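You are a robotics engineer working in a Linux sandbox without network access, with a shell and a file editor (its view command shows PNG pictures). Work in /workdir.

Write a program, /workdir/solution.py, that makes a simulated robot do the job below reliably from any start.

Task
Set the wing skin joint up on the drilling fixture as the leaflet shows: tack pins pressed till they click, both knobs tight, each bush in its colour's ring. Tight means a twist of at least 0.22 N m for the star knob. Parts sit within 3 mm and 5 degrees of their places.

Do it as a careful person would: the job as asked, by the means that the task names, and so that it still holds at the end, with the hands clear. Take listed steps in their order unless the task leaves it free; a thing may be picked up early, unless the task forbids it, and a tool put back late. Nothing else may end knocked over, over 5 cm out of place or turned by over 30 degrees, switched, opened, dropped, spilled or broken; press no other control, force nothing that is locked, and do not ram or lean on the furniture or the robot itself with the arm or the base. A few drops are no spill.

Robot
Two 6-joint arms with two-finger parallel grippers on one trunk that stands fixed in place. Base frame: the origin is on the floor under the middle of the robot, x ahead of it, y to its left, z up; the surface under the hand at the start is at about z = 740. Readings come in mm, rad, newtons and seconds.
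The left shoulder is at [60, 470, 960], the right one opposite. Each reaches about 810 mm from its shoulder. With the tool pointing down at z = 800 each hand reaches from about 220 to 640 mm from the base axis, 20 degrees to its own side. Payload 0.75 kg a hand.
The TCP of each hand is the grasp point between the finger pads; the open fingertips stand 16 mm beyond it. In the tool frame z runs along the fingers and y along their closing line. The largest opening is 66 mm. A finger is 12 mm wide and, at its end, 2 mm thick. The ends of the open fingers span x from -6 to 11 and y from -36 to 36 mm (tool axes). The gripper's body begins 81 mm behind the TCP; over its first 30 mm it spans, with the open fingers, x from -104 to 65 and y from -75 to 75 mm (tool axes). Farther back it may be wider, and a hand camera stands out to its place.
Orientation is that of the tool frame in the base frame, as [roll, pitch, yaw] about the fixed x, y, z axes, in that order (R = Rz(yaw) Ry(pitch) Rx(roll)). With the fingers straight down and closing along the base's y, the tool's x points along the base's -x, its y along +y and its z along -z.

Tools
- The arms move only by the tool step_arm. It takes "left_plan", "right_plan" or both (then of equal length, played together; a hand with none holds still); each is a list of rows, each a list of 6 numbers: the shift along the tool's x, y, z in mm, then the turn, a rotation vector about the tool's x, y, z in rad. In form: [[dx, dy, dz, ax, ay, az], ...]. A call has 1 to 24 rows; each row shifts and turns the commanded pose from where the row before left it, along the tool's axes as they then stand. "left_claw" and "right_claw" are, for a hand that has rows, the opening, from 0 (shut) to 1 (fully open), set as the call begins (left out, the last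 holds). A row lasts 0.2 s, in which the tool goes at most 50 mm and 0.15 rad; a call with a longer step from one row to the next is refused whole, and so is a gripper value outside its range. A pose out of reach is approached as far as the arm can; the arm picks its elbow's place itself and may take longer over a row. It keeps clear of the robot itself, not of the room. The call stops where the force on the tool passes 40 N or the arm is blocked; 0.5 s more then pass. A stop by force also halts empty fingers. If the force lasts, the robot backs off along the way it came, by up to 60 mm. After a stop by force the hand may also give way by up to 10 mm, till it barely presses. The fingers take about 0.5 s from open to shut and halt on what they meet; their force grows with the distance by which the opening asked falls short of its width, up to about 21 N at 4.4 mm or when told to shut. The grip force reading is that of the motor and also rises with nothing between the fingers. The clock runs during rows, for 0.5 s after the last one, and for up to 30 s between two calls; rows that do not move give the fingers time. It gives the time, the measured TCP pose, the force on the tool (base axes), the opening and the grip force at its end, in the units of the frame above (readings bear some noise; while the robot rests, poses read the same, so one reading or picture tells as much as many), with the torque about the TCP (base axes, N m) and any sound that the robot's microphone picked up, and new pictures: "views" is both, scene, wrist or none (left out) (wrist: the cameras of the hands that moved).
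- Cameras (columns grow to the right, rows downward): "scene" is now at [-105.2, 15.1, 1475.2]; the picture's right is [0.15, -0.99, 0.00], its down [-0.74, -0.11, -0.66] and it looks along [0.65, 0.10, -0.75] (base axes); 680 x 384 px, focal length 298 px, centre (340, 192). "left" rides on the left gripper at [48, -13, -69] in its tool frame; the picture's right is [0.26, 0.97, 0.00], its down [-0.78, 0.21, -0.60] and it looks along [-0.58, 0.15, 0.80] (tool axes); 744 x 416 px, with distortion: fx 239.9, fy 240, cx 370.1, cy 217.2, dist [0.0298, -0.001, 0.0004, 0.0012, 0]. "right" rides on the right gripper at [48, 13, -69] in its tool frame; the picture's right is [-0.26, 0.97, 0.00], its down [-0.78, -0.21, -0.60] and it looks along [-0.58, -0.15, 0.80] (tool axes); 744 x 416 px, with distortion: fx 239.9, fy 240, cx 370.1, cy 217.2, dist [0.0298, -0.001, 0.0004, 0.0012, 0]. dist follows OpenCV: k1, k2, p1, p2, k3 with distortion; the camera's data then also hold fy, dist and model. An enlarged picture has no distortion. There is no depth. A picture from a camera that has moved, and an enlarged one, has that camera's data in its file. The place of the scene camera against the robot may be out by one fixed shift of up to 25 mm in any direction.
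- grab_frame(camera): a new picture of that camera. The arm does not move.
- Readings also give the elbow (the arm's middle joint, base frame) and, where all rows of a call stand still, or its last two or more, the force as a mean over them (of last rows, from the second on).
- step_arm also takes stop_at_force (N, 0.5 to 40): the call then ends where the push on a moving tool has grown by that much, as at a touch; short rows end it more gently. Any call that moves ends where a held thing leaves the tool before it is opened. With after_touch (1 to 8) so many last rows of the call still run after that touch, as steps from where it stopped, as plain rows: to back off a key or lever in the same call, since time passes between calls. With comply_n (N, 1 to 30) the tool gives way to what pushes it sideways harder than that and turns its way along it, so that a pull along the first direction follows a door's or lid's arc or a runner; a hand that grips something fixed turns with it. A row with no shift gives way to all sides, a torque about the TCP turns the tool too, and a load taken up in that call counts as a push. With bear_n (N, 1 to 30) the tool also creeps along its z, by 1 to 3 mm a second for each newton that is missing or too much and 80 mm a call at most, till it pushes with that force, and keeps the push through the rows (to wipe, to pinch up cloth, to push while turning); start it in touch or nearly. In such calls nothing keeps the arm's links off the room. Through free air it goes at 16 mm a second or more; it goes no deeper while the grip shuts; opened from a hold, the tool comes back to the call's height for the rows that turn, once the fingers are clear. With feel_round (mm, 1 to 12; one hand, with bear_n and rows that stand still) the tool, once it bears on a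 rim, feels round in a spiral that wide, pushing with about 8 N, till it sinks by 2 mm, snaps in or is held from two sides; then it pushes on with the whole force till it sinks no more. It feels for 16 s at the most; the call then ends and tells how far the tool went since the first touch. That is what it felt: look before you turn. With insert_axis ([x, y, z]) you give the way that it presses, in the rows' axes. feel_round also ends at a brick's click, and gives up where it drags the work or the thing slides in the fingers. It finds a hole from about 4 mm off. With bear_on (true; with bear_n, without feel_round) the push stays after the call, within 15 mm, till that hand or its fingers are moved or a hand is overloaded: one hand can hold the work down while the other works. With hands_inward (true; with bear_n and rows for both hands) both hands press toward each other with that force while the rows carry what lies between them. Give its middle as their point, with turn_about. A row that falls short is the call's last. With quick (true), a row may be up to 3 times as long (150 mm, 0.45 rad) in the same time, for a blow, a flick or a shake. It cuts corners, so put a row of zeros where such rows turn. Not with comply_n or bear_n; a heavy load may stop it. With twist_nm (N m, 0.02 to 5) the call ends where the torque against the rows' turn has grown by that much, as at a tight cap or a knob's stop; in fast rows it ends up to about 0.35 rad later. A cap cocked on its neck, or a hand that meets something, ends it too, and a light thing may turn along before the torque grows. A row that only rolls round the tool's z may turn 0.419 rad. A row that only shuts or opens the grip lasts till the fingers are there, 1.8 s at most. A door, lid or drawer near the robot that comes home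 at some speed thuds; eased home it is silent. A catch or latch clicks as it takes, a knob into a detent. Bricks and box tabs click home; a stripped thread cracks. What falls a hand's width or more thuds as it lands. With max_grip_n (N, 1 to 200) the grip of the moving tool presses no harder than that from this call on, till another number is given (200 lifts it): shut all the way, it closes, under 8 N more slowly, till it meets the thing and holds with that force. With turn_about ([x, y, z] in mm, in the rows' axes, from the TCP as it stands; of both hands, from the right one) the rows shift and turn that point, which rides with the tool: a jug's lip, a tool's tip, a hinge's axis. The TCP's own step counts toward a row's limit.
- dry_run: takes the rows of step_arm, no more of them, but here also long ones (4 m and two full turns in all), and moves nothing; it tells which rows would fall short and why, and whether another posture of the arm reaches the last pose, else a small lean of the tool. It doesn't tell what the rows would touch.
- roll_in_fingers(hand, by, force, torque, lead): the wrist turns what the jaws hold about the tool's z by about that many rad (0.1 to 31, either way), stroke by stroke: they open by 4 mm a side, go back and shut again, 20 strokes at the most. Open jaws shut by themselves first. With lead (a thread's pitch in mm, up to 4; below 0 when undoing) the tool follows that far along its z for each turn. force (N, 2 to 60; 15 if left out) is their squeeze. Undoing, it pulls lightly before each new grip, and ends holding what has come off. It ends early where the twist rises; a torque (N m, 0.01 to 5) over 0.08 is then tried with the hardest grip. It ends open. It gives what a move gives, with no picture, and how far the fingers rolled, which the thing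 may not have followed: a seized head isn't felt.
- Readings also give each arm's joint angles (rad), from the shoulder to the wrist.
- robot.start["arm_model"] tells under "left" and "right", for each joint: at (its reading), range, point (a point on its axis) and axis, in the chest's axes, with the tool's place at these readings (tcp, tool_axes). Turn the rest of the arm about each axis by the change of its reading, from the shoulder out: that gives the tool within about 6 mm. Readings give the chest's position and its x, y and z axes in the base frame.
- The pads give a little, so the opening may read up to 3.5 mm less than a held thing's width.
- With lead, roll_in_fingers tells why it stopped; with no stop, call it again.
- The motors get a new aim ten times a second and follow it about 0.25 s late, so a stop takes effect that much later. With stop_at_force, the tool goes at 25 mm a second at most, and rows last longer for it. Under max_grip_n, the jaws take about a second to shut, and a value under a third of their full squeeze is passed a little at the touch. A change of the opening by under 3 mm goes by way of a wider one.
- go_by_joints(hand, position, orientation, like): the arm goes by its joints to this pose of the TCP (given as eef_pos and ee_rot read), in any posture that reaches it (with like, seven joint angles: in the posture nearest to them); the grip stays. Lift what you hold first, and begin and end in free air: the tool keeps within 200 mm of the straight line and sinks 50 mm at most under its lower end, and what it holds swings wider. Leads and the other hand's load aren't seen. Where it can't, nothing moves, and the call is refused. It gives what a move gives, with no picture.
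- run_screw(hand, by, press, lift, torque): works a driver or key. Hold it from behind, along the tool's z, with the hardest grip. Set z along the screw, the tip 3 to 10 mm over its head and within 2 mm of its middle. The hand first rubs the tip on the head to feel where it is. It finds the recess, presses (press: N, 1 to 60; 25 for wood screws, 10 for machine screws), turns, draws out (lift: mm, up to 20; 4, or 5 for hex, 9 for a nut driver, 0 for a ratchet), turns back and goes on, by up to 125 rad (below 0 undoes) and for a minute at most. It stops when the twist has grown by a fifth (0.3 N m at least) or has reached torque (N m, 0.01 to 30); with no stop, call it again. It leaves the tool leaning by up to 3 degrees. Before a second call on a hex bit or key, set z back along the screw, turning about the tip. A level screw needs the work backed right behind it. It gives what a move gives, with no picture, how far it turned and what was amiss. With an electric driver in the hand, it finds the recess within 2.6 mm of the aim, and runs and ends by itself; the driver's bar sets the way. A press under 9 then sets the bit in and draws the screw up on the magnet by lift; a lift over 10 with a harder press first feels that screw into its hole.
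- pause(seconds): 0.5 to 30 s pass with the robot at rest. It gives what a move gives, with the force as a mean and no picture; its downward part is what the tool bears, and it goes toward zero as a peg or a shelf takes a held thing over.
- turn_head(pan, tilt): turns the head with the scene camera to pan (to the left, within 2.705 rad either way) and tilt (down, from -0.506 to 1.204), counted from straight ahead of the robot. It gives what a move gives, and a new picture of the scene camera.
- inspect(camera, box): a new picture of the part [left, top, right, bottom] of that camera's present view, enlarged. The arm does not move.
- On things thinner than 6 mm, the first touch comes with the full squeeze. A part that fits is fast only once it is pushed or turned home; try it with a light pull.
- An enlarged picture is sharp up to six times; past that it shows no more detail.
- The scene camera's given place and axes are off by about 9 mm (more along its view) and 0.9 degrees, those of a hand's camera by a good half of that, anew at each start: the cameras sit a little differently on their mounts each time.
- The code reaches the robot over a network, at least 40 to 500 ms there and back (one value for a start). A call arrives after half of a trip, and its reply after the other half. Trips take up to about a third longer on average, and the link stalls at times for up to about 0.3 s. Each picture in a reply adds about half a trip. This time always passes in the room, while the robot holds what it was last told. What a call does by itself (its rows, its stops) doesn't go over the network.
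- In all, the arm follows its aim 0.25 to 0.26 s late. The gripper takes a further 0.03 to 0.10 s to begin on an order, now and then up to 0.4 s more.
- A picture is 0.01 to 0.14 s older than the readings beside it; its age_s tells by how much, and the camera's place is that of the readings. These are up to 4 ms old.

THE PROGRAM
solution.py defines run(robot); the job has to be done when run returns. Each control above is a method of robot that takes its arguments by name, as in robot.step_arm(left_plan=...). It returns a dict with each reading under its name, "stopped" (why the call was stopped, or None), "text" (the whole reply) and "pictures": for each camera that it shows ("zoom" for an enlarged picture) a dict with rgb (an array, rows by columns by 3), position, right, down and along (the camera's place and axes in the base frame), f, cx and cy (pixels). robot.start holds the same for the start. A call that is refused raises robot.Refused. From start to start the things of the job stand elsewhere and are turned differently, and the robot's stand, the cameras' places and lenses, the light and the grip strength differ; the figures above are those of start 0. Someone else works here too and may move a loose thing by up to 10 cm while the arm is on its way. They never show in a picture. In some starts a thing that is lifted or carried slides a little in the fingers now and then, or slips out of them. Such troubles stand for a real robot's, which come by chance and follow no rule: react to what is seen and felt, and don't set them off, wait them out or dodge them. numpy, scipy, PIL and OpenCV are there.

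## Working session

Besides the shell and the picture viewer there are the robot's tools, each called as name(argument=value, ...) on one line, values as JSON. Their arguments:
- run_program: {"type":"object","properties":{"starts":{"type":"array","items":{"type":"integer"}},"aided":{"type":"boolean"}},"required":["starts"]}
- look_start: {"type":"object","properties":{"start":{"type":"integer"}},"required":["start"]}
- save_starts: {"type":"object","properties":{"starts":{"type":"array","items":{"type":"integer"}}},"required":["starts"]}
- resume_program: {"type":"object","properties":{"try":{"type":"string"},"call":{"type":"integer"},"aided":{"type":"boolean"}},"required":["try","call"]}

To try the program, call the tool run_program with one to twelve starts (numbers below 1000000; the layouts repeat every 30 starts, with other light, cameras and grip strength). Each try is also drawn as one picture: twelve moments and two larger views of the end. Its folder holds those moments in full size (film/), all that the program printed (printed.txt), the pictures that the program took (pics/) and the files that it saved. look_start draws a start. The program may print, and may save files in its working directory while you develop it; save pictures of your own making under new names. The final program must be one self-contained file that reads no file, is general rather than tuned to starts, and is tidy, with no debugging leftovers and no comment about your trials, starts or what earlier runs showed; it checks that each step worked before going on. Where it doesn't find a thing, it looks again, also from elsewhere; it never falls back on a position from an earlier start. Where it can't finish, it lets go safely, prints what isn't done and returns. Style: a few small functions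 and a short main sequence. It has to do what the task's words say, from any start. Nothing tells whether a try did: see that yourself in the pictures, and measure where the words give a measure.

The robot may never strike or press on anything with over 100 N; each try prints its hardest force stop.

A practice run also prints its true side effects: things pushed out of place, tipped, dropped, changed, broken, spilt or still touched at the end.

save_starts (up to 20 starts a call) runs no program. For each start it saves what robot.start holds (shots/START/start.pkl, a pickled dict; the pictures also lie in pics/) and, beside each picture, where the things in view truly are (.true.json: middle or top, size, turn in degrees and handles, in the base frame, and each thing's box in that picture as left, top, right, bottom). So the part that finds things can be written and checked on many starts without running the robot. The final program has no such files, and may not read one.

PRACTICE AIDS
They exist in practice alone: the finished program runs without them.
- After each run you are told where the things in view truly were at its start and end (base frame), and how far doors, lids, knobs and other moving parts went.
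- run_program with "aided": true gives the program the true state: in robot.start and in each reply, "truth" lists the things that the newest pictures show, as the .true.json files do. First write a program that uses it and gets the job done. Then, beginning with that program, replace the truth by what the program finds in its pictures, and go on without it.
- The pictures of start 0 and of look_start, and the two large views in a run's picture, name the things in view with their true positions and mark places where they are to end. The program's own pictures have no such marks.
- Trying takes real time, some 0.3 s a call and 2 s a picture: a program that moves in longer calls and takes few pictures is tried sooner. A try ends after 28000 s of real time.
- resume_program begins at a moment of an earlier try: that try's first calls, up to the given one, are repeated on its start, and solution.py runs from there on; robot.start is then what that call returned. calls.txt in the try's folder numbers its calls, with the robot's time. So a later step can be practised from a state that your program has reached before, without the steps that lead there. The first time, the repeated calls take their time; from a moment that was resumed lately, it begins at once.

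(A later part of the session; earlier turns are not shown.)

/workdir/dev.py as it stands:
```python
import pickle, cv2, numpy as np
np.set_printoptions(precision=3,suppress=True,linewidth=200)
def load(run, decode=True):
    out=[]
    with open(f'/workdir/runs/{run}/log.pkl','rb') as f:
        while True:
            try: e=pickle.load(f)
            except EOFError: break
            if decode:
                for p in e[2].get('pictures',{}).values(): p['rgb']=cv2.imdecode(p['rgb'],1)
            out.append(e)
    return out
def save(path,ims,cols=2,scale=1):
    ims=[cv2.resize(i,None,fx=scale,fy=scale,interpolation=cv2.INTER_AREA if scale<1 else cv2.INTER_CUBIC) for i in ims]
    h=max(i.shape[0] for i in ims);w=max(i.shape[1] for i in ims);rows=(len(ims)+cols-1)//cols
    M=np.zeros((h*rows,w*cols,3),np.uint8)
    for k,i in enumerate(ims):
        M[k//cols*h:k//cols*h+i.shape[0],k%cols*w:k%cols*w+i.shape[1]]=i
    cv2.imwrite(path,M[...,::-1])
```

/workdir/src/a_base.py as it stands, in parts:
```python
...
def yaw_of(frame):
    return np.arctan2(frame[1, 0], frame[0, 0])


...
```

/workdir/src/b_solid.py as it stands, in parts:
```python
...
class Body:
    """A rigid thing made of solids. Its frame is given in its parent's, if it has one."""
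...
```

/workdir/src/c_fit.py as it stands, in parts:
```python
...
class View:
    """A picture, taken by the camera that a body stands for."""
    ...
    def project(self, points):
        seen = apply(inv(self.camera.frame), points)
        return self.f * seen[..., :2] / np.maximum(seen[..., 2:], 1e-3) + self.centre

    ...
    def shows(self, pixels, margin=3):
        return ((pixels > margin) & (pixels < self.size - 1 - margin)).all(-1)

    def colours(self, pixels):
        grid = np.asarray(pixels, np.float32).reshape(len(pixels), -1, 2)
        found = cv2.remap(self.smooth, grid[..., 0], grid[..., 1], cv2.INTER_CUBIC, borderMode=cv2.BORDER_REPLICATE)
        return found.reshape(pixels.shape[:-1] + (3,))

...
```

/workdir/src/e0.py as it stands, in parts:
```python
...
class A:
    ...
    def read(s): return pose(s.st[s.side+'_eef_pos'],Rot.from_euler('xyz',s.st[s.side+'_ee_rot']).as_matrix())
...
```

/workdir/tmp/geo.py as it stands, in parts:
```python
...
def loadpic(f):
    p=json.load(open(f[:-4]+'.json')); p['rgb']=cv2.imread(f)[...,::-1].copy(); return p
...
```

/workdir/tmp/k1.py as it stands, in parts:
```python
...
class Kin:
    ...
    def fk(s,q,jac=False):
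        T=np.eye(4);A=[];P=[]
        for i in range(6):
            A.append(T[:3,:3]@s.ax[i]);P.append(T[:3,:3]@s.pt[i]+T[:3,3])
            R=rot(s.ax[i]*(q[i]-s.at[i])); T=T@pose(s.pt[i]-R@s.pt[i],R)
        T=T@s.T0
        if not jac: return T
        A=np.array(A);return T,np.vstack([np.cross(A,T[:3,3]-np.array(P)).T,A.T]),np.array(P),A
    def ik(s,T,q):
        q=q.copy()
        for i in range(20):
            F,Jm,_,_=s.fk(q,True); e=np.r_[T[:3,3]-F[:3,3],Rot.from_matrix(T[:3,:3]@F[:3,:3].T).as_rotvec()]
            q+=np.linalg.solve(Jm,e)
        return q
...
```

```bash
cd /workdir; export OMP_NUM_THREADS=1 OPENBLAS_NUM_THREADS=1; cat > tmp/ke.py <<'E'
exec(open('/workdir/tmp/k1.py').read().split("if __name__")[0])
W=pickle.load(open('/workdir/tmp/wr.pkl','rb'))
AM=pickle.load(open('/workdir/shots/0/start.pkl','rb'))['arm_model']
K={s:Kin(AM[s]) for s in AM}
def gap(a,b): return np.r_[b[:3,3]-a[:3,3],Rot.from_matrix(b[:3,:3]@a[:3,:3].T).as_rotvec()]
def grav(k,q):
    T,Jm,P,A=k.fk(q,True); tcp=T[:3,3]; z=T[:3,2]
    ms=[(1,(P[1]+P[2])/2,.8),(2,(P[2]+P[4])/2,.9),(4,P[4]+z*60,.3),(5,tcp-z*95,.8)]
    t=np.zeros(6)
    for j0,c,m in ms:
        for j in range(j0+1): t[j]+=np.cross((c-P[j])/1e3,[0,0,-9.81*m])@A[j]
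    return t
for s in (0,1,3):
  for side in ('left','right'):
    O=[o for o in W if o['s']==s and o['side']==side and o['sup']>.62 and o['run'].startswith('005')]
    k=K[side]; D=[];Q=[];Gt=[];Fr=[]
    for o in O:
        q=k.ik(o['Tr'],o['q'][J]); qt=k.ik(o['Tt'],q); D.append((qt-q)*1e3); Q.append(q); Gt.append(grav(k,q)); Fr.append((k.ik(o['cmd'],q)-q)*1e3)
    D,Q,Gt,Fr=map(np.array,(D,Q,Gt,Fr))
    print(s,side,len(O),'mean',D.mean(0).round(1),'sd',D.std(0).round(1))
    if s==0:
        for d,q,g,f in zip(D,Q,Gt,Fr): print(d.round(0),q.round(2),g.round(2),f.round(0))
E
python tmp/ke.py
```

```text
0 left 22 mean [-10.7  34.2 -56.6  -4.9  79.4 -80.9] sd [ 4.7  8.5 16.7 18.5 10.9 22.1]
[ -8.  41. -71. -11.  88. -69.] [0.59 0.73 1.01 0.01 1.41 0.23] [ 0.   10.24  4.5  -0.01 -0.   -0.  ] [-2.  7. -4. -8. -4. -5.]
[ -7.  33. -51. -22.  76. -54.] [ 0.4   0.44  1.62  0.75  0.97 -1.6 ] [ 0.    8.53  4.23 -0.5  -0.03 -0.  ] [ -3. -12.   9.  -5.  -7.  -0.]
[-14.  24. -34.  -7.  65. -81.] [ 0.96  0.41  1.73 -0.44  0.76  1.11] [ 0.    8.23  4.1   0.25  0.18 -0.  ] [  0.  11. -10.   6.   4.  -8.]
[ -6.  52. -93. -11. 101. -68.] [0.52 0.79 0.88 0.01 1.47 0.03] [ 0.   10.55  4.54 -0.01 -0.   -0.  ] [ 1.  0.  2. -9. -4. -4.]
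[ -9.  37. -63. -14.  83. -79.] [ 0.95  0.74  0.95 -0.22  1.3   0.98] [ 0.   10.48  4.68  0.21  0.15 -0.  ] [ -2.   7. -10.  -4.   2.   4.]
[-13.  32. -56.   6.  83. -95.] [ 0.7   0.48  1.56 -0.32  0.85  0.91] [ 0.    8.84  4.32  0.21  0.21 -0.  ] [  1. -14.   5.  -6.  -3.   4.]
[-10.  48. -83. -12.  93. -74.] [0.8  0.8  0.79 0.   1.55 0.81] [ 0.   10.59  4.56 -0.    0.   -0.  ] [ 4.  5.  0. -1. -4.  1.]
[ -18.   26.  -36.   26.   69. -116.] [ 0.75  0.4   1.77 -0.07  0.41  0.11] [ 0.    8.35  4.33  0.02  0.54 -0.  ] [ -9. -13.   7.  19.  -7. -33.]
[ -9.  32. -49. -13.  73. -75.] [ 0.77  0.61  1.19 -0.06  1.27  0.76] [ 0.    9.72  4.5   0.05  0.06 -0.  ] [ -2.  11. -11.  -3.   3.   9.]
[ -9.  42. -69. -11.  87. -76.] [ 0.6   0.66  1.06  0.01  1.43 -0.98] [ 0.    9.94  4.51 -0.01 -0.   -0.  ] [-3. -1.  7. -6. -9. -7.]
[ -3.  31. -48. -24.  70. -50.] [ 0.33  0.48  1.57  0.85  0.87 -1.51] [ 0.    8.88  4.38 -0.51  0.02 -0.  ] [ -4. -22.  12.  -3.  -9.  -4.]
[ -5.  28. -48. -30.  75. -50.] [ 0.49  0.55  1.48  0.61  0.72 -1.1 ] [ 0.    9.4   4.5  -0.34  0.25 -0.  ] [ -2.   8. -10. -10.  -0.   6.]
[ -7.  25. -37. -20.  69. -67.] [0.84 0.58 1.42 0.   1.14 0.53] [ 0.    9.21  4.15 -0.   -0.   -0.  ] [ 2.  7. -3. -2. -4.  6.]
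[ -7.  37. -58. -17.  82. -66.] [ 0.64  0.58  1.41 -0.02  1.11  0.48] [ 0.    9.26  4.21  0.02  0.04 -0.  ] [-1.  6. -2. -5. -5. -1.]
[-14.  44. -76.  -5.  92. -83.] [ 0.91  0.82  0.77 -0.05  1.38  0.28] [ 0.   10.86  4.74  0.05  0.18 -0.  ] [ -0.  -5.  17.  -0. -20.  -7.]
[-15.  31. -48. -10.  77. -80.] [ 0.71  0.54  1.46  0.    1.15 -0.67] [ 0.    8.97  4.12 -0.   -0.02  0.  ] [ -4. -25.  20.  -5. -11.  -6.]
[ -18.   31.  -56.   10.   85. -102.] [ 0.94  0.55  1.41 -0.35  0.89  0.88] [ 0.    9.4   4.54  0.24  0.25 -0.  ] [ 4.  7. -5. -6. -3. 13.]
[ -15.   22.  -33.   14.   60. -104.] [ 1.01  0.55  1.47 -0.61  0.55  0.91] [ 0.    9.57  4.68  0.27  0.4  -0.  ] [  2. -12.   7.  -0.  -6.  -0.]
[ -5.  45. -76. -16.  95. -65.] [0.59 0.68 1.21 0.01 1.25 0.46] [ 0.    9.86  4.33 -0.01 -0.    0.  ] [ 4.  6. -1. -6. -8.  1.]
[ -19.   20.  -31.   46.   61. -137.] [ 1.03  0.52  1.62 -0.55  0.34  0.71] [ 0.    9.22  4.48  0.15  0.5  -0.  ] [  2.  -4.   7.  -9. -11.  17.]
[ -15.   30.  -58.   28.   73. -119.] [ 0.79  0.54  1.5  -0.76  0.74  1.3 ] [ 0.    9.32  4.5   0.41  0.17 -0.  ] [ -2.   8. -11.  -4.   6.   1.]
[ -9.  41. -70. -12.  88. -73.] [ 0.63  0.76  1.04  0.    1.34 -0.73] [ 0.   10.32  4.45 -0.    0.   -0.  ] [-3.  4.  1. -3. -4. -3.]
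0 right 21 mean [ 23.2   4.6  -2.  -58.8  -5.7 -56. ] sd [2.  3.8 7.6 7.1 7.8 6.9]
[ 22.   5.  -2. -56.  -6. -59.] [ 0.7   0.87  0.86  0.    1.42 -0.22] [ 0.   10.79  4.5  -0.   -0.01  0.  ] [ 6. -1. -0. -0. -5. -3.]
[ 24.  -1.   9. -61. -15. -62.] [ 0.67  0.87  0.84  0.24  1.14 -0.66] [ 0.   11.11  4.81 -0.21  0.28 -0.  ] [ -5. -18.  13.   6. -16. -14.]
[ 24.  -3.  13. -58. -20. -57.] [ 0.54  0.6   1.29  0.08  1.15 -0.56] [ 0.    9.57  4.43 -0.07  0.1  -0.  ] [ -4. -25.  13.  -4.  -6.   6.]
[ 19.   5.  -8. -47.   1. -65.] [ 0.89  0.73  1.11 -0.    1.31  0.66] [ 0.   10.13  4.39  0.   -0.01  0.  ] [  0.  -3.   9.   3. -13.   6.]
[ 22.   7.  -2. -59.  -3. -54.] [ 0.77  0.39  1.86 -0.8   0.61  1.41] [ 0.    7.91  3.9   0.32  0.08 -0.  ] [ -2. -18.  12.  -6. -10.  10.]
[ 25.   7.  -5. -77.   3. -35.] [ 0.77  0.35  1.88 -0.6   0.33  0.8 ] [ 0.    7.95  4.2   0.14  0.42 -0.  ] [ -7. -21.  -4.  19.  -5. -24.]
[ 22.   5.  -1. -56.  -8. -58.] [ 0.78  0.47  1.52 -0.    1.15 -0.26] [ 0.    8.64  4.16  0.   -0.    0.  ] [  3.   3.  -3.   4.   1. -11.]
[ 20.   6.  -4. -51.  -4. -63.] [ 0.89  0.45  1.51 -0.18  1.02  0.73] [ 0.    8.73  4.37  0.14  0.15 -0.  ] [  4. -24.   0.   4.  -7.   1.]
[ 22.  -2.  10. -53. -13. -60.] [ 0.63  0.78  1.04 -0.    1.32  0.23] [ 0.   10.38  4.42  0.   -0.    0.  ] [-3. -2.  1.  2.  1. -7.]
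[ 27.   3.   1. -64. -17. -52.] [ 0.45  0.36  1.81  0.78  0.41 -1.07] [ 0.    8.15  4.37 -0.23  0.31 -0.  ] [ -6. -21.  11.   6.  -2. -11.]
[ 24.   4.  -0. -61.  -5. -52.] [ 0.74  0.67  1.26 -0.24  0.85  0.57] [ 0.   10.13  4.63  0.17  0.34 -0.  ] [ 5. -3.  0. -3. -9.  5.]
[ 20.   9. -12. -49.   5. -64.] [ 0.81  0.89  0.83 -0.    1.43  0.45] [ 0.   10.87  4.51  0.   -0.01  0.  ] [  1.  -6.  12.   4. -11.  -6.]
[ 23.  -2.  11. -58. -18. -61.] [ 0.69  0.85  0.85  0.13  1.34 -0.8 ] [ 0.   10.84  4.62 -0.13  0.1  -0.  ] [ -3. -29.   7.   0.  -6.  -7.]
[ 25.   6.  -6. -70.  -5. -47.] [ 0.67  0.57  1.55  0.38  0.58 -0.69] [ 0.    9.31  4.33 -0.17  0.37 -0.  ] [ -5. -25.  17.  10. -18.  -4.]
[ 21.  10. -13. -51.   3. -63.] [ 0.9   0.7   1.17 -0.    1.28  0.96] [ 0.    9.96  4.35  0.   -0.01  0.  ] [  6.  -2.   5.   3. -11.   7.]
[ 24.  10. -14. -70.   3. -47.] [ 0.88  0.55  1.53  0.31  0.57 -0.55] [ 0.    9.36  4.47 -0.14  0.44 -0.  ] [ -3. -25.  15.  22. -10. -21.]
[ 23.   6.  -3. -61.  -8. -55.] [ 0.67  0.59  1.44  0.18  0.76 -0.44] [ 0.    9.53  4.43 -0.11  0.33 -0.  ] [ -4.   3.   0.   9. -12. -10.]
[ 23.   5.  -1. -56.  -7. -59.] [ 0.74  0.48  1.43  0.    1.25 -0.19] [ 0.    8.8   4.27 -0.   -0.03  0.  ] [  6. -22.   1.  -2.  -4.   3.]
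[ 24.  10. -12. -56.   8. -58.] [ 0.81  0.38  1.72 -0.55  0.65  1.01] [ 0.    8.31  4.36  0.27  0.28 -0.  ] [  9.  -9.   8. -13.  -1.  17.]
[ 27.   3.  -2. -65. -11. -52.] [ 0.46  0.42  1.6   0.58  0.81 -1.17] [ 0.    8.62  4.45 -0.35  0.2  -0.  ] [ -5.   3.  -4.   3.  -4. -12.]
[ 25.   5.  -2. -58.  -4. -54.] [0.6  0.57 1.28 0.   1.3  0.67] [ 0.    9.37  4.39 -0.   -0.    0.  ] [  4.   6. -10.  -3.  -0.   2.]
1 left 22 mean [-20.9 -17.8  27.2  70.8 -28.2 -68.1] sd [ 3.4  6.6 14.1  6.9 11.2 10.4]
1 right 22 mean [ 11.1  -9.2  16.5 -14.8 -27.4  64.4] sd [1.8 4.3 8.4 8.2 6.6 9.7]
3 left 22 mean [-19.7  -2.4   4.1  45.    5.5 -35.2] sd [2.6 4.8 8.  9.  6.1 9.9]
3 right 22 mean [ -8.2 -16.3  23.8  42.5 -26.4 -11.2] sd [ 1.7  5.8 11.8  8.5  7.9 10.9]
```

```bash
cd /workdir; export OMP_NUM_THREADS=1 OPENBLAS_NUM_THREADS=1; cat > tmp/ke2.py <<'E'
exec(open('/workdir/tmp/ke.py').read().split("for s in (0,1,3)")[0])
def skew(v): return np.cross(np.eye(3),v)
def feats(k,o):
    q=k.ik(o['Tr'],o['q'][J]); T,Jm,P,A=k.fk(q,True); R=T[:3,:3]; g=grav(k,q); fr=(k.ik(o['cmd'],q)-q)
    F={}
    F['off']=Jm*.04
    F['toolt']=np.vstack([R,0*R])*3
    F['toolr']=np.vstack([0*R,R])*.02
    F['baset']=np.vstack([np.eye(3),0*R])*3
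    F['baser']=np.vstack([skew(T[:3,3]-P[1]).T,np.eye(3)])*.005
    F['sag']=(Jm*g)[:,1:5]*[.002,.004,.02,.02]
    F['lash']=(Jm*np.tanh(g/.05))[:,3:5]*.01
    F['fric']=(Jm*np.tanh(fr/.004))*.003
    F['scale']=Jm*(q-q0)*.01
    F['link']=np.vstack([np.c_[P[2]-P[1],P[4]-P[2]]/300,np.zeros((3,2))])*2
    return F,gap(o['Tr'],o['Tt'])
q0=np.array([.7,.6,1.3,0,1,0])
for use in (['off'],['off','toolt','toolr'],['off','toolt','toolr','baset'],['off','toolt','toolr','baset','baser'],['off','toolt','toolr','sag'],['off','toolt','toolr','sag','lash'],['off','toolt','toolr','sag','fric'],['off','toolt','toolr','scale'],['off','toolt','toolr','sag','lash','baset','baser','fric','scale','link']):
  print(use)
  for s in (0,1,3):
   for side in ('left','right'):
    O=[o for o in W if o['s']==s and o['side']==side and o['sup']>.62 and o['run'].startswith('005')]
    k=K[side]; X=[];Y=[];Wt=[]
    for o in O:
        F,e=feats(k,o); X.append(np.hstack([F[u] for u in use])); Y.append(e); Wt.append(np.linalg.inv(o['cov']+np.diag([.3**2]*3+[.002**2]*3)))
    H=sum(x.T@w@x for x,w in zip(X,Wt))+np.eye(X[0].shape[1]); g=sum(x.T@w@y for x,w,y in zip(X,Wt,Y))
    p=np.linalg.solve(H,g)
    loo=np.array([y-x@np.linalg.solve(H-x.T@w@x,g-x.T@w@y) for x,w,y in zip(X,Wt,Y)])
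    print('  ',s,side,(np.sqrt((loo**2).mean(0))*[1,1,1,1e3,1e3,1e3]).round(1),p.round(1) if len(use) in (3,4) or len(use)>7 else '')
E
python tmp/ke2.py
```

```text
['off']
   0 left [ 1.5  1.8  0.9  4.8 10.4  5.1] 
   0 right [0.5 0.5 0.5 3.3 4.7 2.7] 
   1 left [1.  1.4 0.9 3.1 5.8 3. ] 
   1 right [0.5 0.8 0.7 4.  4.8 2.9] 
   3 left [0.9 0.6 0.6 2.9 4.8 3.1] 
   3 right [0.8 1.3 0.8 5.5 4.  3.5] 
['off', 'toolt', 'toolr']
   0 left [1.1 1.9 1.  4.3 6.4 3.8] [-0.2  0.7 -0.9 -0.3  1.6 -1.4 -0.4  0.1 -0.9  0.1  0.2  0.7]
   0 right [0.5 0.4 0.5 2.8 2.8 1.9] [ 0.5  0.1 -0.1 -1.3 -0.1 -1.3  0.2  0.1  0.4  0.3  0.2 -0.6]
   1 left [0.9 0.9 1.  2.4 6.  2. ] [-0.5 -0.4  0.4  1.6 -0.6 -1.3  0.6 -0.1  0.2  0.1 -0.   0.6]
   1 right [0.6 0.5 0.7 2.9 4.4 2.6] [ 0.3 -0.2  0.2 -0.4 -0.5  1.3  0.4  0.2  0.6 -0.   0.1  0.7]
   3 left [0.8 0.6 0.5 2.4 4.3 1.9] [-0.4 -0.   0.1  0.9  0.1 -0.6  0.   0.1 -0.1  0.3  0.   0.3]
   3 right [0.7 0.9 0.9 2.9 4.1 2.1] [-0.2 -0.3  0.2  0.9 -0.4 -0.1  0.6  0.2  0.4 -0.2 -0.1 -0.1]
['off', 'toolt', 'toolr', 'baset']
   0 left [0.6 0.5 0.6 3.1 5.3 2.7] [ 0.1  0.1 -0.  -0.3  1.4 -1.3  0.2 -0.1 -0.2  0.   0.1  0.6  3.7 -0.1 -0.1]
   0 right [0.4 0.4 0.5 2.5 2.3 1.4] [ 0.4 -0.  -0.1 -1.3 -0.  -1.4  0.1 -0.   0.2  0.2  0.2 -0.7 -0.7  0.8 -0.8]
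   1 left [0.7 0.4 0.8 2.5 5.6 1.6] [-0.6 -0.1 -0.1  1.6 -0.4 -1.3  0.3 -0.1 -0.2  0.1  0.1  0.7 -1.6  0.5 -0.4]
   1 right [0.5 0.4 0.7 2.6 3.7 1.9] [ 0.2 -0.2  0.  -0.4 -0.4  1.2  0.2  0.   0.1 -0.1  0.2  0.6 -1.1  0.2 -1.3]
   3 left [0.7 0.4 0.6 2.4 4.3 1.8] [-0.3 -0.2  0.1  0.9  0.2 -0.5  0.  -0.1 -0.2  0.2  0.1  0.2  0.9  0.8 -0.7]
   3 right [0.5 0.4 0.7 2.4 3.2 1.7] [-0.3 -0.  -0.3  0.9 -0.2 -0.2  0.2  0.1 -0.1 -0.3  0.2 -0.1 -1.8 -0.5 -0.8]
['off', 'toolt', 'toolr', 'baset', 'baser']
   0 left [0.6 0.5 0.6 3.2 5.3 2.8] 
   0 right [0.4 0.4 0.5 2.5 2.2 1.3] 
   1 left [0.7 0.4 0.8 2.  5.2 1.7] 
   1 right [0.5 0.4 0.6 2.2 3.2 1.8] 
   3 left [0.7 0.4 0.4 2.2 4.2 1.9] 
   3 right [0.5 0.4 0.4 2.1 3.1 1.6] 
['off', 'toolt', 'toolr', 'sag']
   0 left [0.9 1.6 0.6 6.1 6.5 3.6] [-0.2  1.2 -0.8 -0.3  1.5 -1.4 -0.4  0.1 -0.8  0.2  0.3  0.7 -0.9 -0.3 -0.5  0.7]
   0 right [0.6 0.4 0.5 2.5 2.9 1.5] [ 0.5  0.   0.1 -1.3 -0.1 -1.3  0.2  0.1  0.5  0.3  0.2 -0.6  0.1 -0.5  0.3  0.2]
   1 left [0.9 0.9 1.  3.  6.  1.5] [-0.5 -0.6  0.2  1.6 -0.6 -1.3  0.6 -0.1  0.3  0.  -0.1  0.6  0.5  0.4  0.4 -0.1]
   1 right [0.6 0.5 0.7 2.9 3.9 2.1] [ 0.3 -0.4  0.  -0.4 -0.5  1.3  0.3  0.2  0.8 -0.   0.   0.6  0.1  0.6  0.6  0.1]
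   3 left [0.8 0.6 0.6 2.5 4.4 1.9] [-0.4 -0.   0.   0.9  0.1 -0.5  0.   0.1 -0.   0.3  0.   0.3 -0.1  0.2  0.1  0.2]
   3 right [0.7 0.9 0.8 2.7 3.4 1.9] [-0.2 -0.6 -0.1  0.9 -0.4 -0.1  0.5  0.2  0.6 -0.2 -0.1 -0.1  0.5  0.8  0.6  0. ]
['off', 'toolt', 'toolr', 'sag', 'lash']
   0 left [1.  1.7 0.6 6.3 6.7 3.4] 
   0 right [0.6 0.4 0.5 2.5 3.  1.5] 
   1 left [0.9 0.9 1.  3.  6.  1.6] 
   1 right [0.6 0.5 0.7 2.9 3.9 2.1] 
   3 left [0.8 0.6 0.6 2.6 4.3 1.9] 
   3 right [0.7 0.9 0.8 2.8 3.3 1.8] 
['off', 'toolt', 'toolr', 'sag', 'fric']
   0 left [1.  1.7 0.7 6.6 6.3 3.7] 
   0 right [0.6 0.5 0.5 2.5 3.  1.5] 
   1 left [0.8 0.9 1.  3.1 6.3 1.7] 
   1 right [0.6 0.6 0.7 3.  3.8 2.3] 
   3 left [0.8 0.7 0.6 2.5 4.3 2.1] 
   3 right [0.6 0.9 0.8 2.6 3.4 2. ] 
['off', 'toolt', 'toolr', 'scale']
   0 left [1.  1.  0.6 5.4 6.7 4.1] [-0.2  0.9 -1.1 -0.3  1.5 -1.4 -0.   0.1 -1.3  0.2  0.4  0.7 -1.4  0.5  1.3  0.7  0.6 -0.2]
   0 right [0.5 0.5 0.5 2.6 2.9 1.7] [ 0.5  0.1 -0.1 -1.3 -0.1 -1.3  0.2  0.1  0.4  0.3  0.2 -0.6 -0.3 -0.   0.   0.  -0.1  0.2]
   1 left [0.8 0.6 0.9 2.7 6.  1.7] [-0.5 -0.4  0.5  1.6 -0.6 -1.3  0.4 -0.2  0.4  0.1 -0.1  0.6  0.7 -0.8 -1.1 -0.3 -0.7  0.3]
   1 right [0.6 0.6 0.7 2.9 3.9 2. ] [ 0.3 -0.3  0.3 -0.4 -0.6  1.3  0.3  0.2  0.6 -0.   0.1  0.6  0.  -0.3 -0.5 -0.1 -0.4  0.3]
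   3 left [0.8 0.6 0.6 2.5 4.3 2.1] [-0.4 -0.   0.1  0.9  0.1 -0.5  0.1  0.1 -0.3  0.3  0.   0.3 -0.3 -0.5 -0.3  0.2 -0.2  0.1]
   3 right [0.6 0.7 0.7 2.6 3.7 2. ] [-0.2 -0.4  0.4  0.9 -0.5 -0.1  0.4  0.2  0.4 -0.2 -0.  -0.1  0.6 -0.5 -1.1 -0.1 -0.7  0.3]
['off', 'toolt', 'toolr', 'sag', 'lash', 'baset', 'baser', 'fric', 'scale', 'link']
   0 left [0.7 0.5 0.6 3.3 5.  2.7] [ 0.1  0.7 -0.1 -0.3  1.3 -1.3  0.2 -0.1 -0.   0.   0.   0.6 -1.2  0.2  0.3  0.1 -0.1  0.   3.6 -0.1  1.1  0.1  0.2 -0.   0.   0.1  0.3 -0.1  0.2 -0.4 -0.2  0.6 -0.4  0.3 -0.2  0.3 -0.2  0.1]
   0 right [0.4 0.4 0.5 2.6 2.2 1.4] [ 0.4 -0.3  0.2 -1.3 -0.1 -1.4  0.2 -0.   0.2  0.2  0.2 -0.7  0.4 -0.8 -0.2  0.3  0.1 -0.  -0.3  1.2 -0.4 -0.7  1.   0.   0.  -0.   0.  -0.1  0.   0.   0.  -0.   0.2  0.1  0.2  0.1 -0.6 -0.4]
   1 left [0.7 0.4 0.8 2.  5.3 1.8] [-0.6  0.1 -0.4  1.6 -0.5 -1.3  0.3 -0.1 -0.2 -0.   0.1  0.7  0.   0.6  0.1 -0.  -0.  -0.  -0.8 -0.1 -0.4 -1.5 -0.2  0.1  0.1 -0.   0.1  0.3  0.1 -0.2  0.4 -0.   0.3  0.   0.1  0.2 -0.4 -1.2]
   1 right [0.5 0.4 0.6 2.4 2.8 1.9] [ 0.1 -0.7  0.1 -0.5 -0.4  1.2  0.2  0.   0.2  0.1  0.2  0.6  0.8 -0.2  0.1  0.1  0.  -0.  -1.3  0.3 -1.   0.7  1.5  0.  -0.1  0.   0.1 -0.3 -0.3  0.  -0.2 -0.4  0.1  0.3  0.1  0.1 -0.4  0.4]
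   3 left [0.7 0.5 0.5 2.  4.  2.1] [-0.3  0.1 -0.1  0.9  0.1 -0.5  0.1 -0.1 -0.3  0.   0.1  0.2 -0.1  0.2  0.3  0.1 -0.   0.   1.5  0.3 -0.1 -1.   0.3  0.   0.2 -0.   0.1 -0.4  0.2 -0.4  0.1  0.2  0.3  0.4  0.1  0.2 -0.8 -1. ]
   3 right [0.6 0.4 0.4 2.3 3.  1.7] [-0.3 -0.4 -0.   0.8 -0.3 -0.2  0.2 -0.  -0.  -0.1  0.1 -0.1  0.1 -0.1  0.2  0.1  0.  -0.  -1.5  0.  -0.7  0.7  1.5 -0.   0.  -0.   0.1  0.1  0.1 -0.   0.2  0.1 -0.3  0.4 -0.1  0.2 -0.5  0.4]
```

```bash
cd /workdir; export OMP_NUM_THREADS=1 OPENBLAS_NUM_THREADS=1; ls runs/004_start1/pics; python - <<'E'
exec(open('/workdir/tmp/geo.py').read().split("if __name__")[0])
SF=pickle.load(open('/workdir/tmp/scenefits.pkl','rb'))
ims=[]
for s,(fs,cf,ff) in enumerate(SF):
    if s==0: continue
    xs,ys=np.meshgrid(np.arange(900,200,-2.),np.arange(750,-750,-2.),indexing='ij')
    P=np.stack([xs,ys,0*xs+750],-1); top=np.zeros(xs.shape+(3,),np.uint8)
    for f in fs:
        v=View(loadpic(f),Body('c',[],cf)); px=v.project(P); m=v.shows(px,0); top[m]=np.clip(v.colours(px),0,255)[m]
    ims.append(top); print(s,ff[:3,3].round(0),np.degrees(yaw_of(ff)).round(1),loadpic(fs[0])['f'])
save('/workdir/tmp/a.png',ims)
E
```

```text
000_left.json
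000_left.png
000_right.json
000_right.png
000_scene.json
000_scene.png
004_scene.json
004_scene.png
005_zoom.json
005_zoom.png
006_zoom.json
006_zoom.png
007_zoom.json
007_zoom.png
1 [499.  40. 740.] -89.9 775.6
2 [449. -10. 740.] -89.9 777.3
3 [499.  40. 740.] -90.0 775.6
4 [499.  40. 740.] -89.9 779.0
5 [500.  40. 740.] -89.9 779.5
6 [499. -60. 740.] -89.9 779.2
7 [499.  40. 740.] -90.0 778.9
8 [449.  90. 740.] -89.9 779.2
9 [499. -60. 740.] -89.9 779.4
10 [499. -10. 740.] -90.0 780.4
```

View /workdir/tmp/a.png

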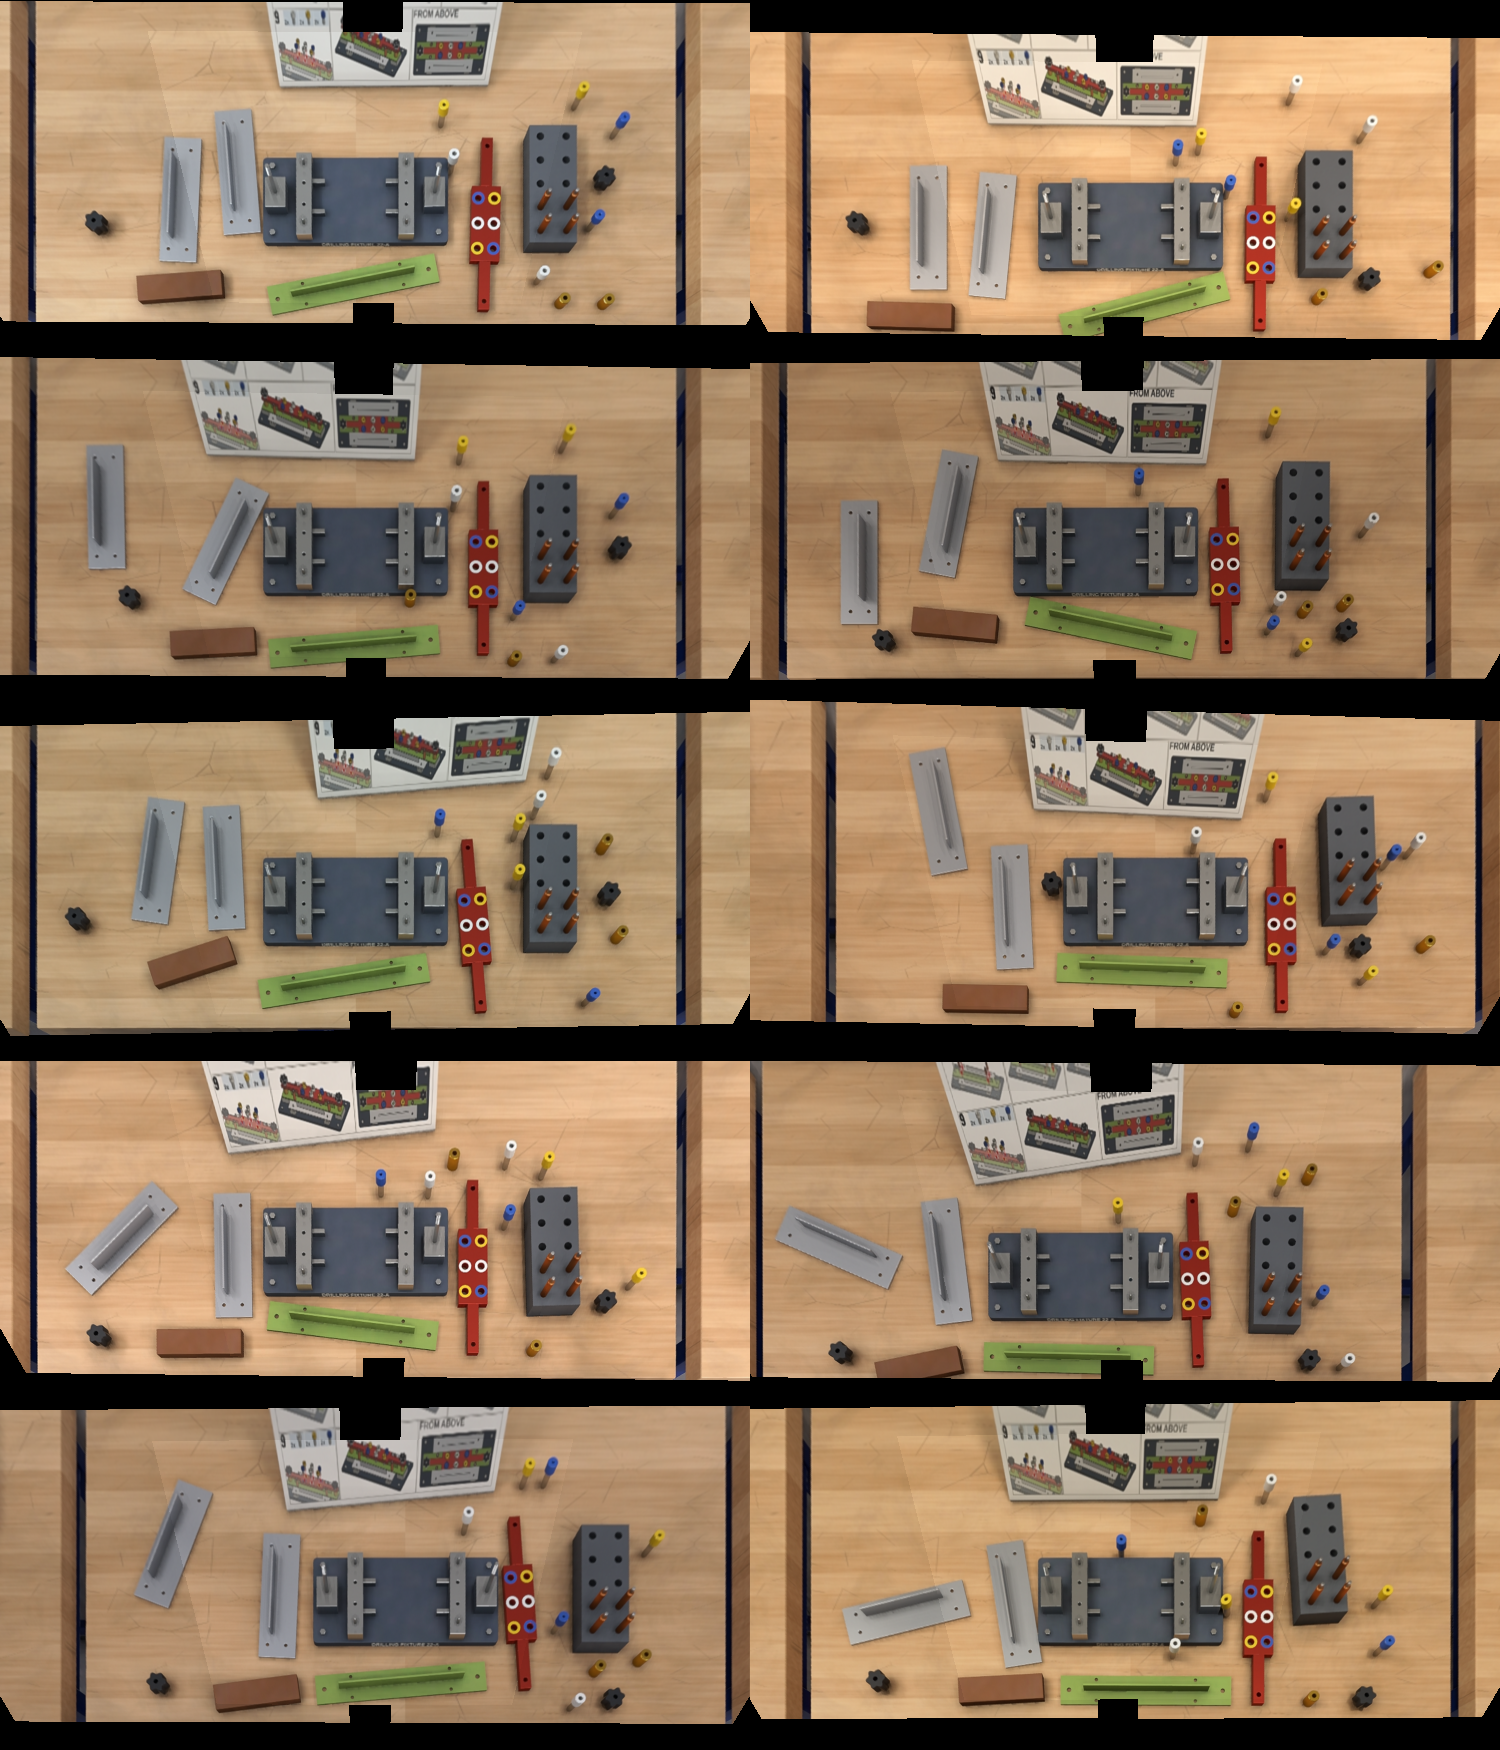

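```bash
cd /workdir; export OMP_NUM_THREADS=1 OPENBLAS_NUM_THREADS=1; python - <<'E'
exec(open('/workdir/tmp/ke.py').read().split("for s in (0,1,3)")[0])
import json,glob
for s in ('left','right'):
    T,Jm,P,A=K[s].fk(np.zeros(6),True); print(T[:3],P,A,sep='\n'); print(AM[s]['range'])
names=set()
for s in range(20):
    T={}
    for f in glob.glob(f'shots/{s}/pics/*.true.json'):
        for t in json.load(open(f))['things']: T[(t['name'],tuple(t['centre']))]=t; names.add(t['name'])
    d=sorted([(round(np.hypot(c[0]-60,abs(c[1])-470)),n.split()[0][:2],int(c[0]),int(c[1])) for n,c in T if 'bush' in n or 'spacer' in n or 'knob' in n])[::-1]
    st=pickle.load(open(f'shots/{s}/start.pkl','rb'))
    print(s,d[:3],d[-1],st['chest position'],{min(t['foot_top_z'][0] for t in T.values())},[(int(c[0]),int(c[1])) for n,c in T if 'skin' in n or 'string' in n])
print(names)
E
```

```text
[[   1.       0.001   -0.001  119.504]
 [  -0.001    1.       0.     469.98 ]
 [   0.001   -0.       1.    1759.733]]
[[  60.     470.     911.9  ]
 [  60.     470.     960.   ]
 [ 119.593  470.004 1259.989]
 [ 119.582  470.    1459.957]
 [ 119.529  470.039 1559.972]
 [ 119.578  469.983 1664.705]]
[[ 0.  0. -1.]
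 [ 0.  1.  0.]
 [ 0.  1.  0.]
 [ 0. -0. -1.]
 [-0.  1.  0.]
 [ 0. -0. -1.]]
[[-3.05433, 3.05433], [-1.81514, 1.22173], [0.0, 0.0], [0.03491, 3.10669], [-3.05433, 3.05433], [-1.8326, 2.19911], [-3.05433, 3.05433]]
[[   1.      -0.001   -0.001  119.568]
 [   0.001    1.       0.    -469.971]
 [   0.001   -0.       1.    1759.708]]
[[  60.    -470.     912.   ]
 [  60.    -470.     960.   ]
 [ 119.578 -469.96  1259.985]
 [ 119.549 -470.013 1460.026]
 [ 119.585 -469.978 1559.969]
 [ 119.562 -470.038 1664.689]]
[[ 0.  0.  1.]
 [ 0.  1.  0.]
 [ 0.  1.  0.]
 [ 0. -0.  1.]
 [ 0.  1. -0.]
 [ 0.  0.  1.]]
[[-3.05433, 3.05433], [-1.81514, 1.22173], [0.0, 0.0], [0.03491, 3.10669], [-3.05433, 3.05433], [-1.8326, 2.19911], [-3.05433, 3.05433]]
0 [(724, 'wh', 752, -257), (704, 'ye', 703, -184), (682, 'br', 741, -426)] (289, 'ye', 336, -385) [0.0, 0.2, 960.0] {740.0} [(512, 294), (584, 542), (338, 18)]
1 [(688, 'ye', 659, -132), (637, 'ye', 693, -401), (597, 'wh', 565, -151)] (236, 'br', 296, -459) [-0.1, -0.1, 960.0] {740.0} [(564, 279), (508, 394), (337, 45)]
2 [(659, 'wh', 704, -329), (639, 'bl', 582, -101), (632, 'ye', 603, -146)] (260, 'br', 306, -387) [0.1, 0.1, 960.0] {740.0} [(436, 269), (452, 398), (291, -38)]
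3 [(694, 'ye', 685, -168), (655, 'ye', 708, -374), (616, 'wh', 590, -156)] (250, 'wh', 284, -359) [-0.1, 0.0, 959.8] {740.0} [(525, 303), (595, 546), (312, 43)]
4 [(718, 'bl', 623, -25), (703, 'ye', 739, -287), (477, 'wh', 537, -475)] (267, 'ye', 297, -348) [-0.0, 0.1, 960.0] {740.0} [(581, 358), (483, 539), (349, 30)]
5 [(708, 'wh', 757, -346), (675, 'bl', 640, -124), (634, 'wh', 675, -317)] (242, 'bl', 297, -421) [0.0, -0.2, 960.0] {740.0} [(573, 306), (587, 440), (344, 64)]
6 [(678, 'ye', 711, -282), (640, 'wh', 606, -136), (543, 'wh', 595, -565)] (279, 'ye', 339, -474) [-0.3, 0.1, 960.1] {740.0} [(493, 229), (687, 379), (365, -33)]
7 [(724, 'bl', 620, -11), (695, 'br', 679, -155), (666, 'wh', 617, -105)] (288, 'br', 303, -316) [0.1, 0.1, 960.0] {740.0} [(497, 288), (532, 514), (354, 46)]
8 [(703, 'wh', 681, -140), (687, 'bl', 710, -247), (681, 'ye', 567, 15)] (212, 'wh', 268, -430) [0.2, -0.1, 960.0] {740.0} [(485, 362), (513, 581), (288, 115)]
9 [(698, 'ye', 736, -295), (691, 'bl', 738, -339), (653, 'wh', 644, -178)] (240, 'wh', 287, -391) [-0.1, 0.1, 960.0] {740.0} [(516, 194), (621, 409), (339, -51)]
10 [(705, 'bl', 592, 8), (686, 'br', 667, -151), (675, 'wh', 707, -279)] (262, 'br', 302, -370) [-0.1, -0.0, 960.1] {737.0} [(499, 225), (482, 443), (324, -41)]
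11 [(687, 'ye', 720, -278), (642, 'wh', 633, -180), (642, 'br', 685, -323)] (268, 'bl', 326, -506) [0.1, -0.1, 960.0] {740.0} [(471, 302), (549, 422), (299, 46)]
12 [(737, 'bl', 785, -336), (561, 'ye', 564, -223), (505, 'bl', 481, -191)] (253, 'br', 288, -360) [0.1, -0.1, 959.9] {740.0} [(616, 327), (445, 562), (376, 116)]
13 [(683, 'bl', 740, -407), (559, 'wh', 482, -103), (549, 'ye', 605, -408)] (283, 'bl', 340, -428) [0.0, -0.0, 959.9] {740.0} [(583, 398), (532, 578), (357, 66)]
14 [(652, 'ye', 597, -101), (441, 'wh', 501, -488), (395, 'ye', 450, -410)] (274, 'wh', 325, -400) [-0.1, -0.1, 960.1] {740.0} [(497, 308), (498, 457), (374, 33)]
15 [(674, 'bl', 623, -100), (636, 'ye', 689, -373), (602, 'wh', 660, -421)] (310, 'bl', 347, -352) [0.0, -0.0, 959.9] {740.0} [(504, 268), (551, 513), (358, 22)]
16 [(732, 'bl', 677, -76), (546, 'ye', 537, -204), (494, 'wh', 554, -485)] (293, 'br', 339, -380) [-0.1, -0.1, 960.3] {740.0} [(600, 219), (586, 449), (405, -33)]
17 [(566, 'bl', 623, -413), (560, 'ye', 559, -215), (377, 'wh', 350, -229)] (269, 'wh', 308, -366) [-0.1, 0.1, 960.0] {740.0} [(526, 331), (517, 571), (340, 96)]
18 [(674, 'wh', 644, -134), (461, 'wh', 521, -485), (460, 'ye', 500, -336)] (237, 'br', 282, -386) [0.1, -0.1, 960.1] {740.0} [(536, 229), (568, 364), (335, -4)]
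19 [(703, 'bl', 744, -308), (654, 'ye', 711, -412), (508, 'bl', 568, -489)] (351, 'br', 326, -241) [-0.1, 0.0, 959.9] {740.0} [(521, 267), (404, 451), (366, 20)]
{'copper tack pin', 'drill jig bar', 'blue slip bush', 'yellow slip bush', 'white slip bush', 'brass spacer', 'backing board', 'primed splice stringer', 'skin panel'}
```

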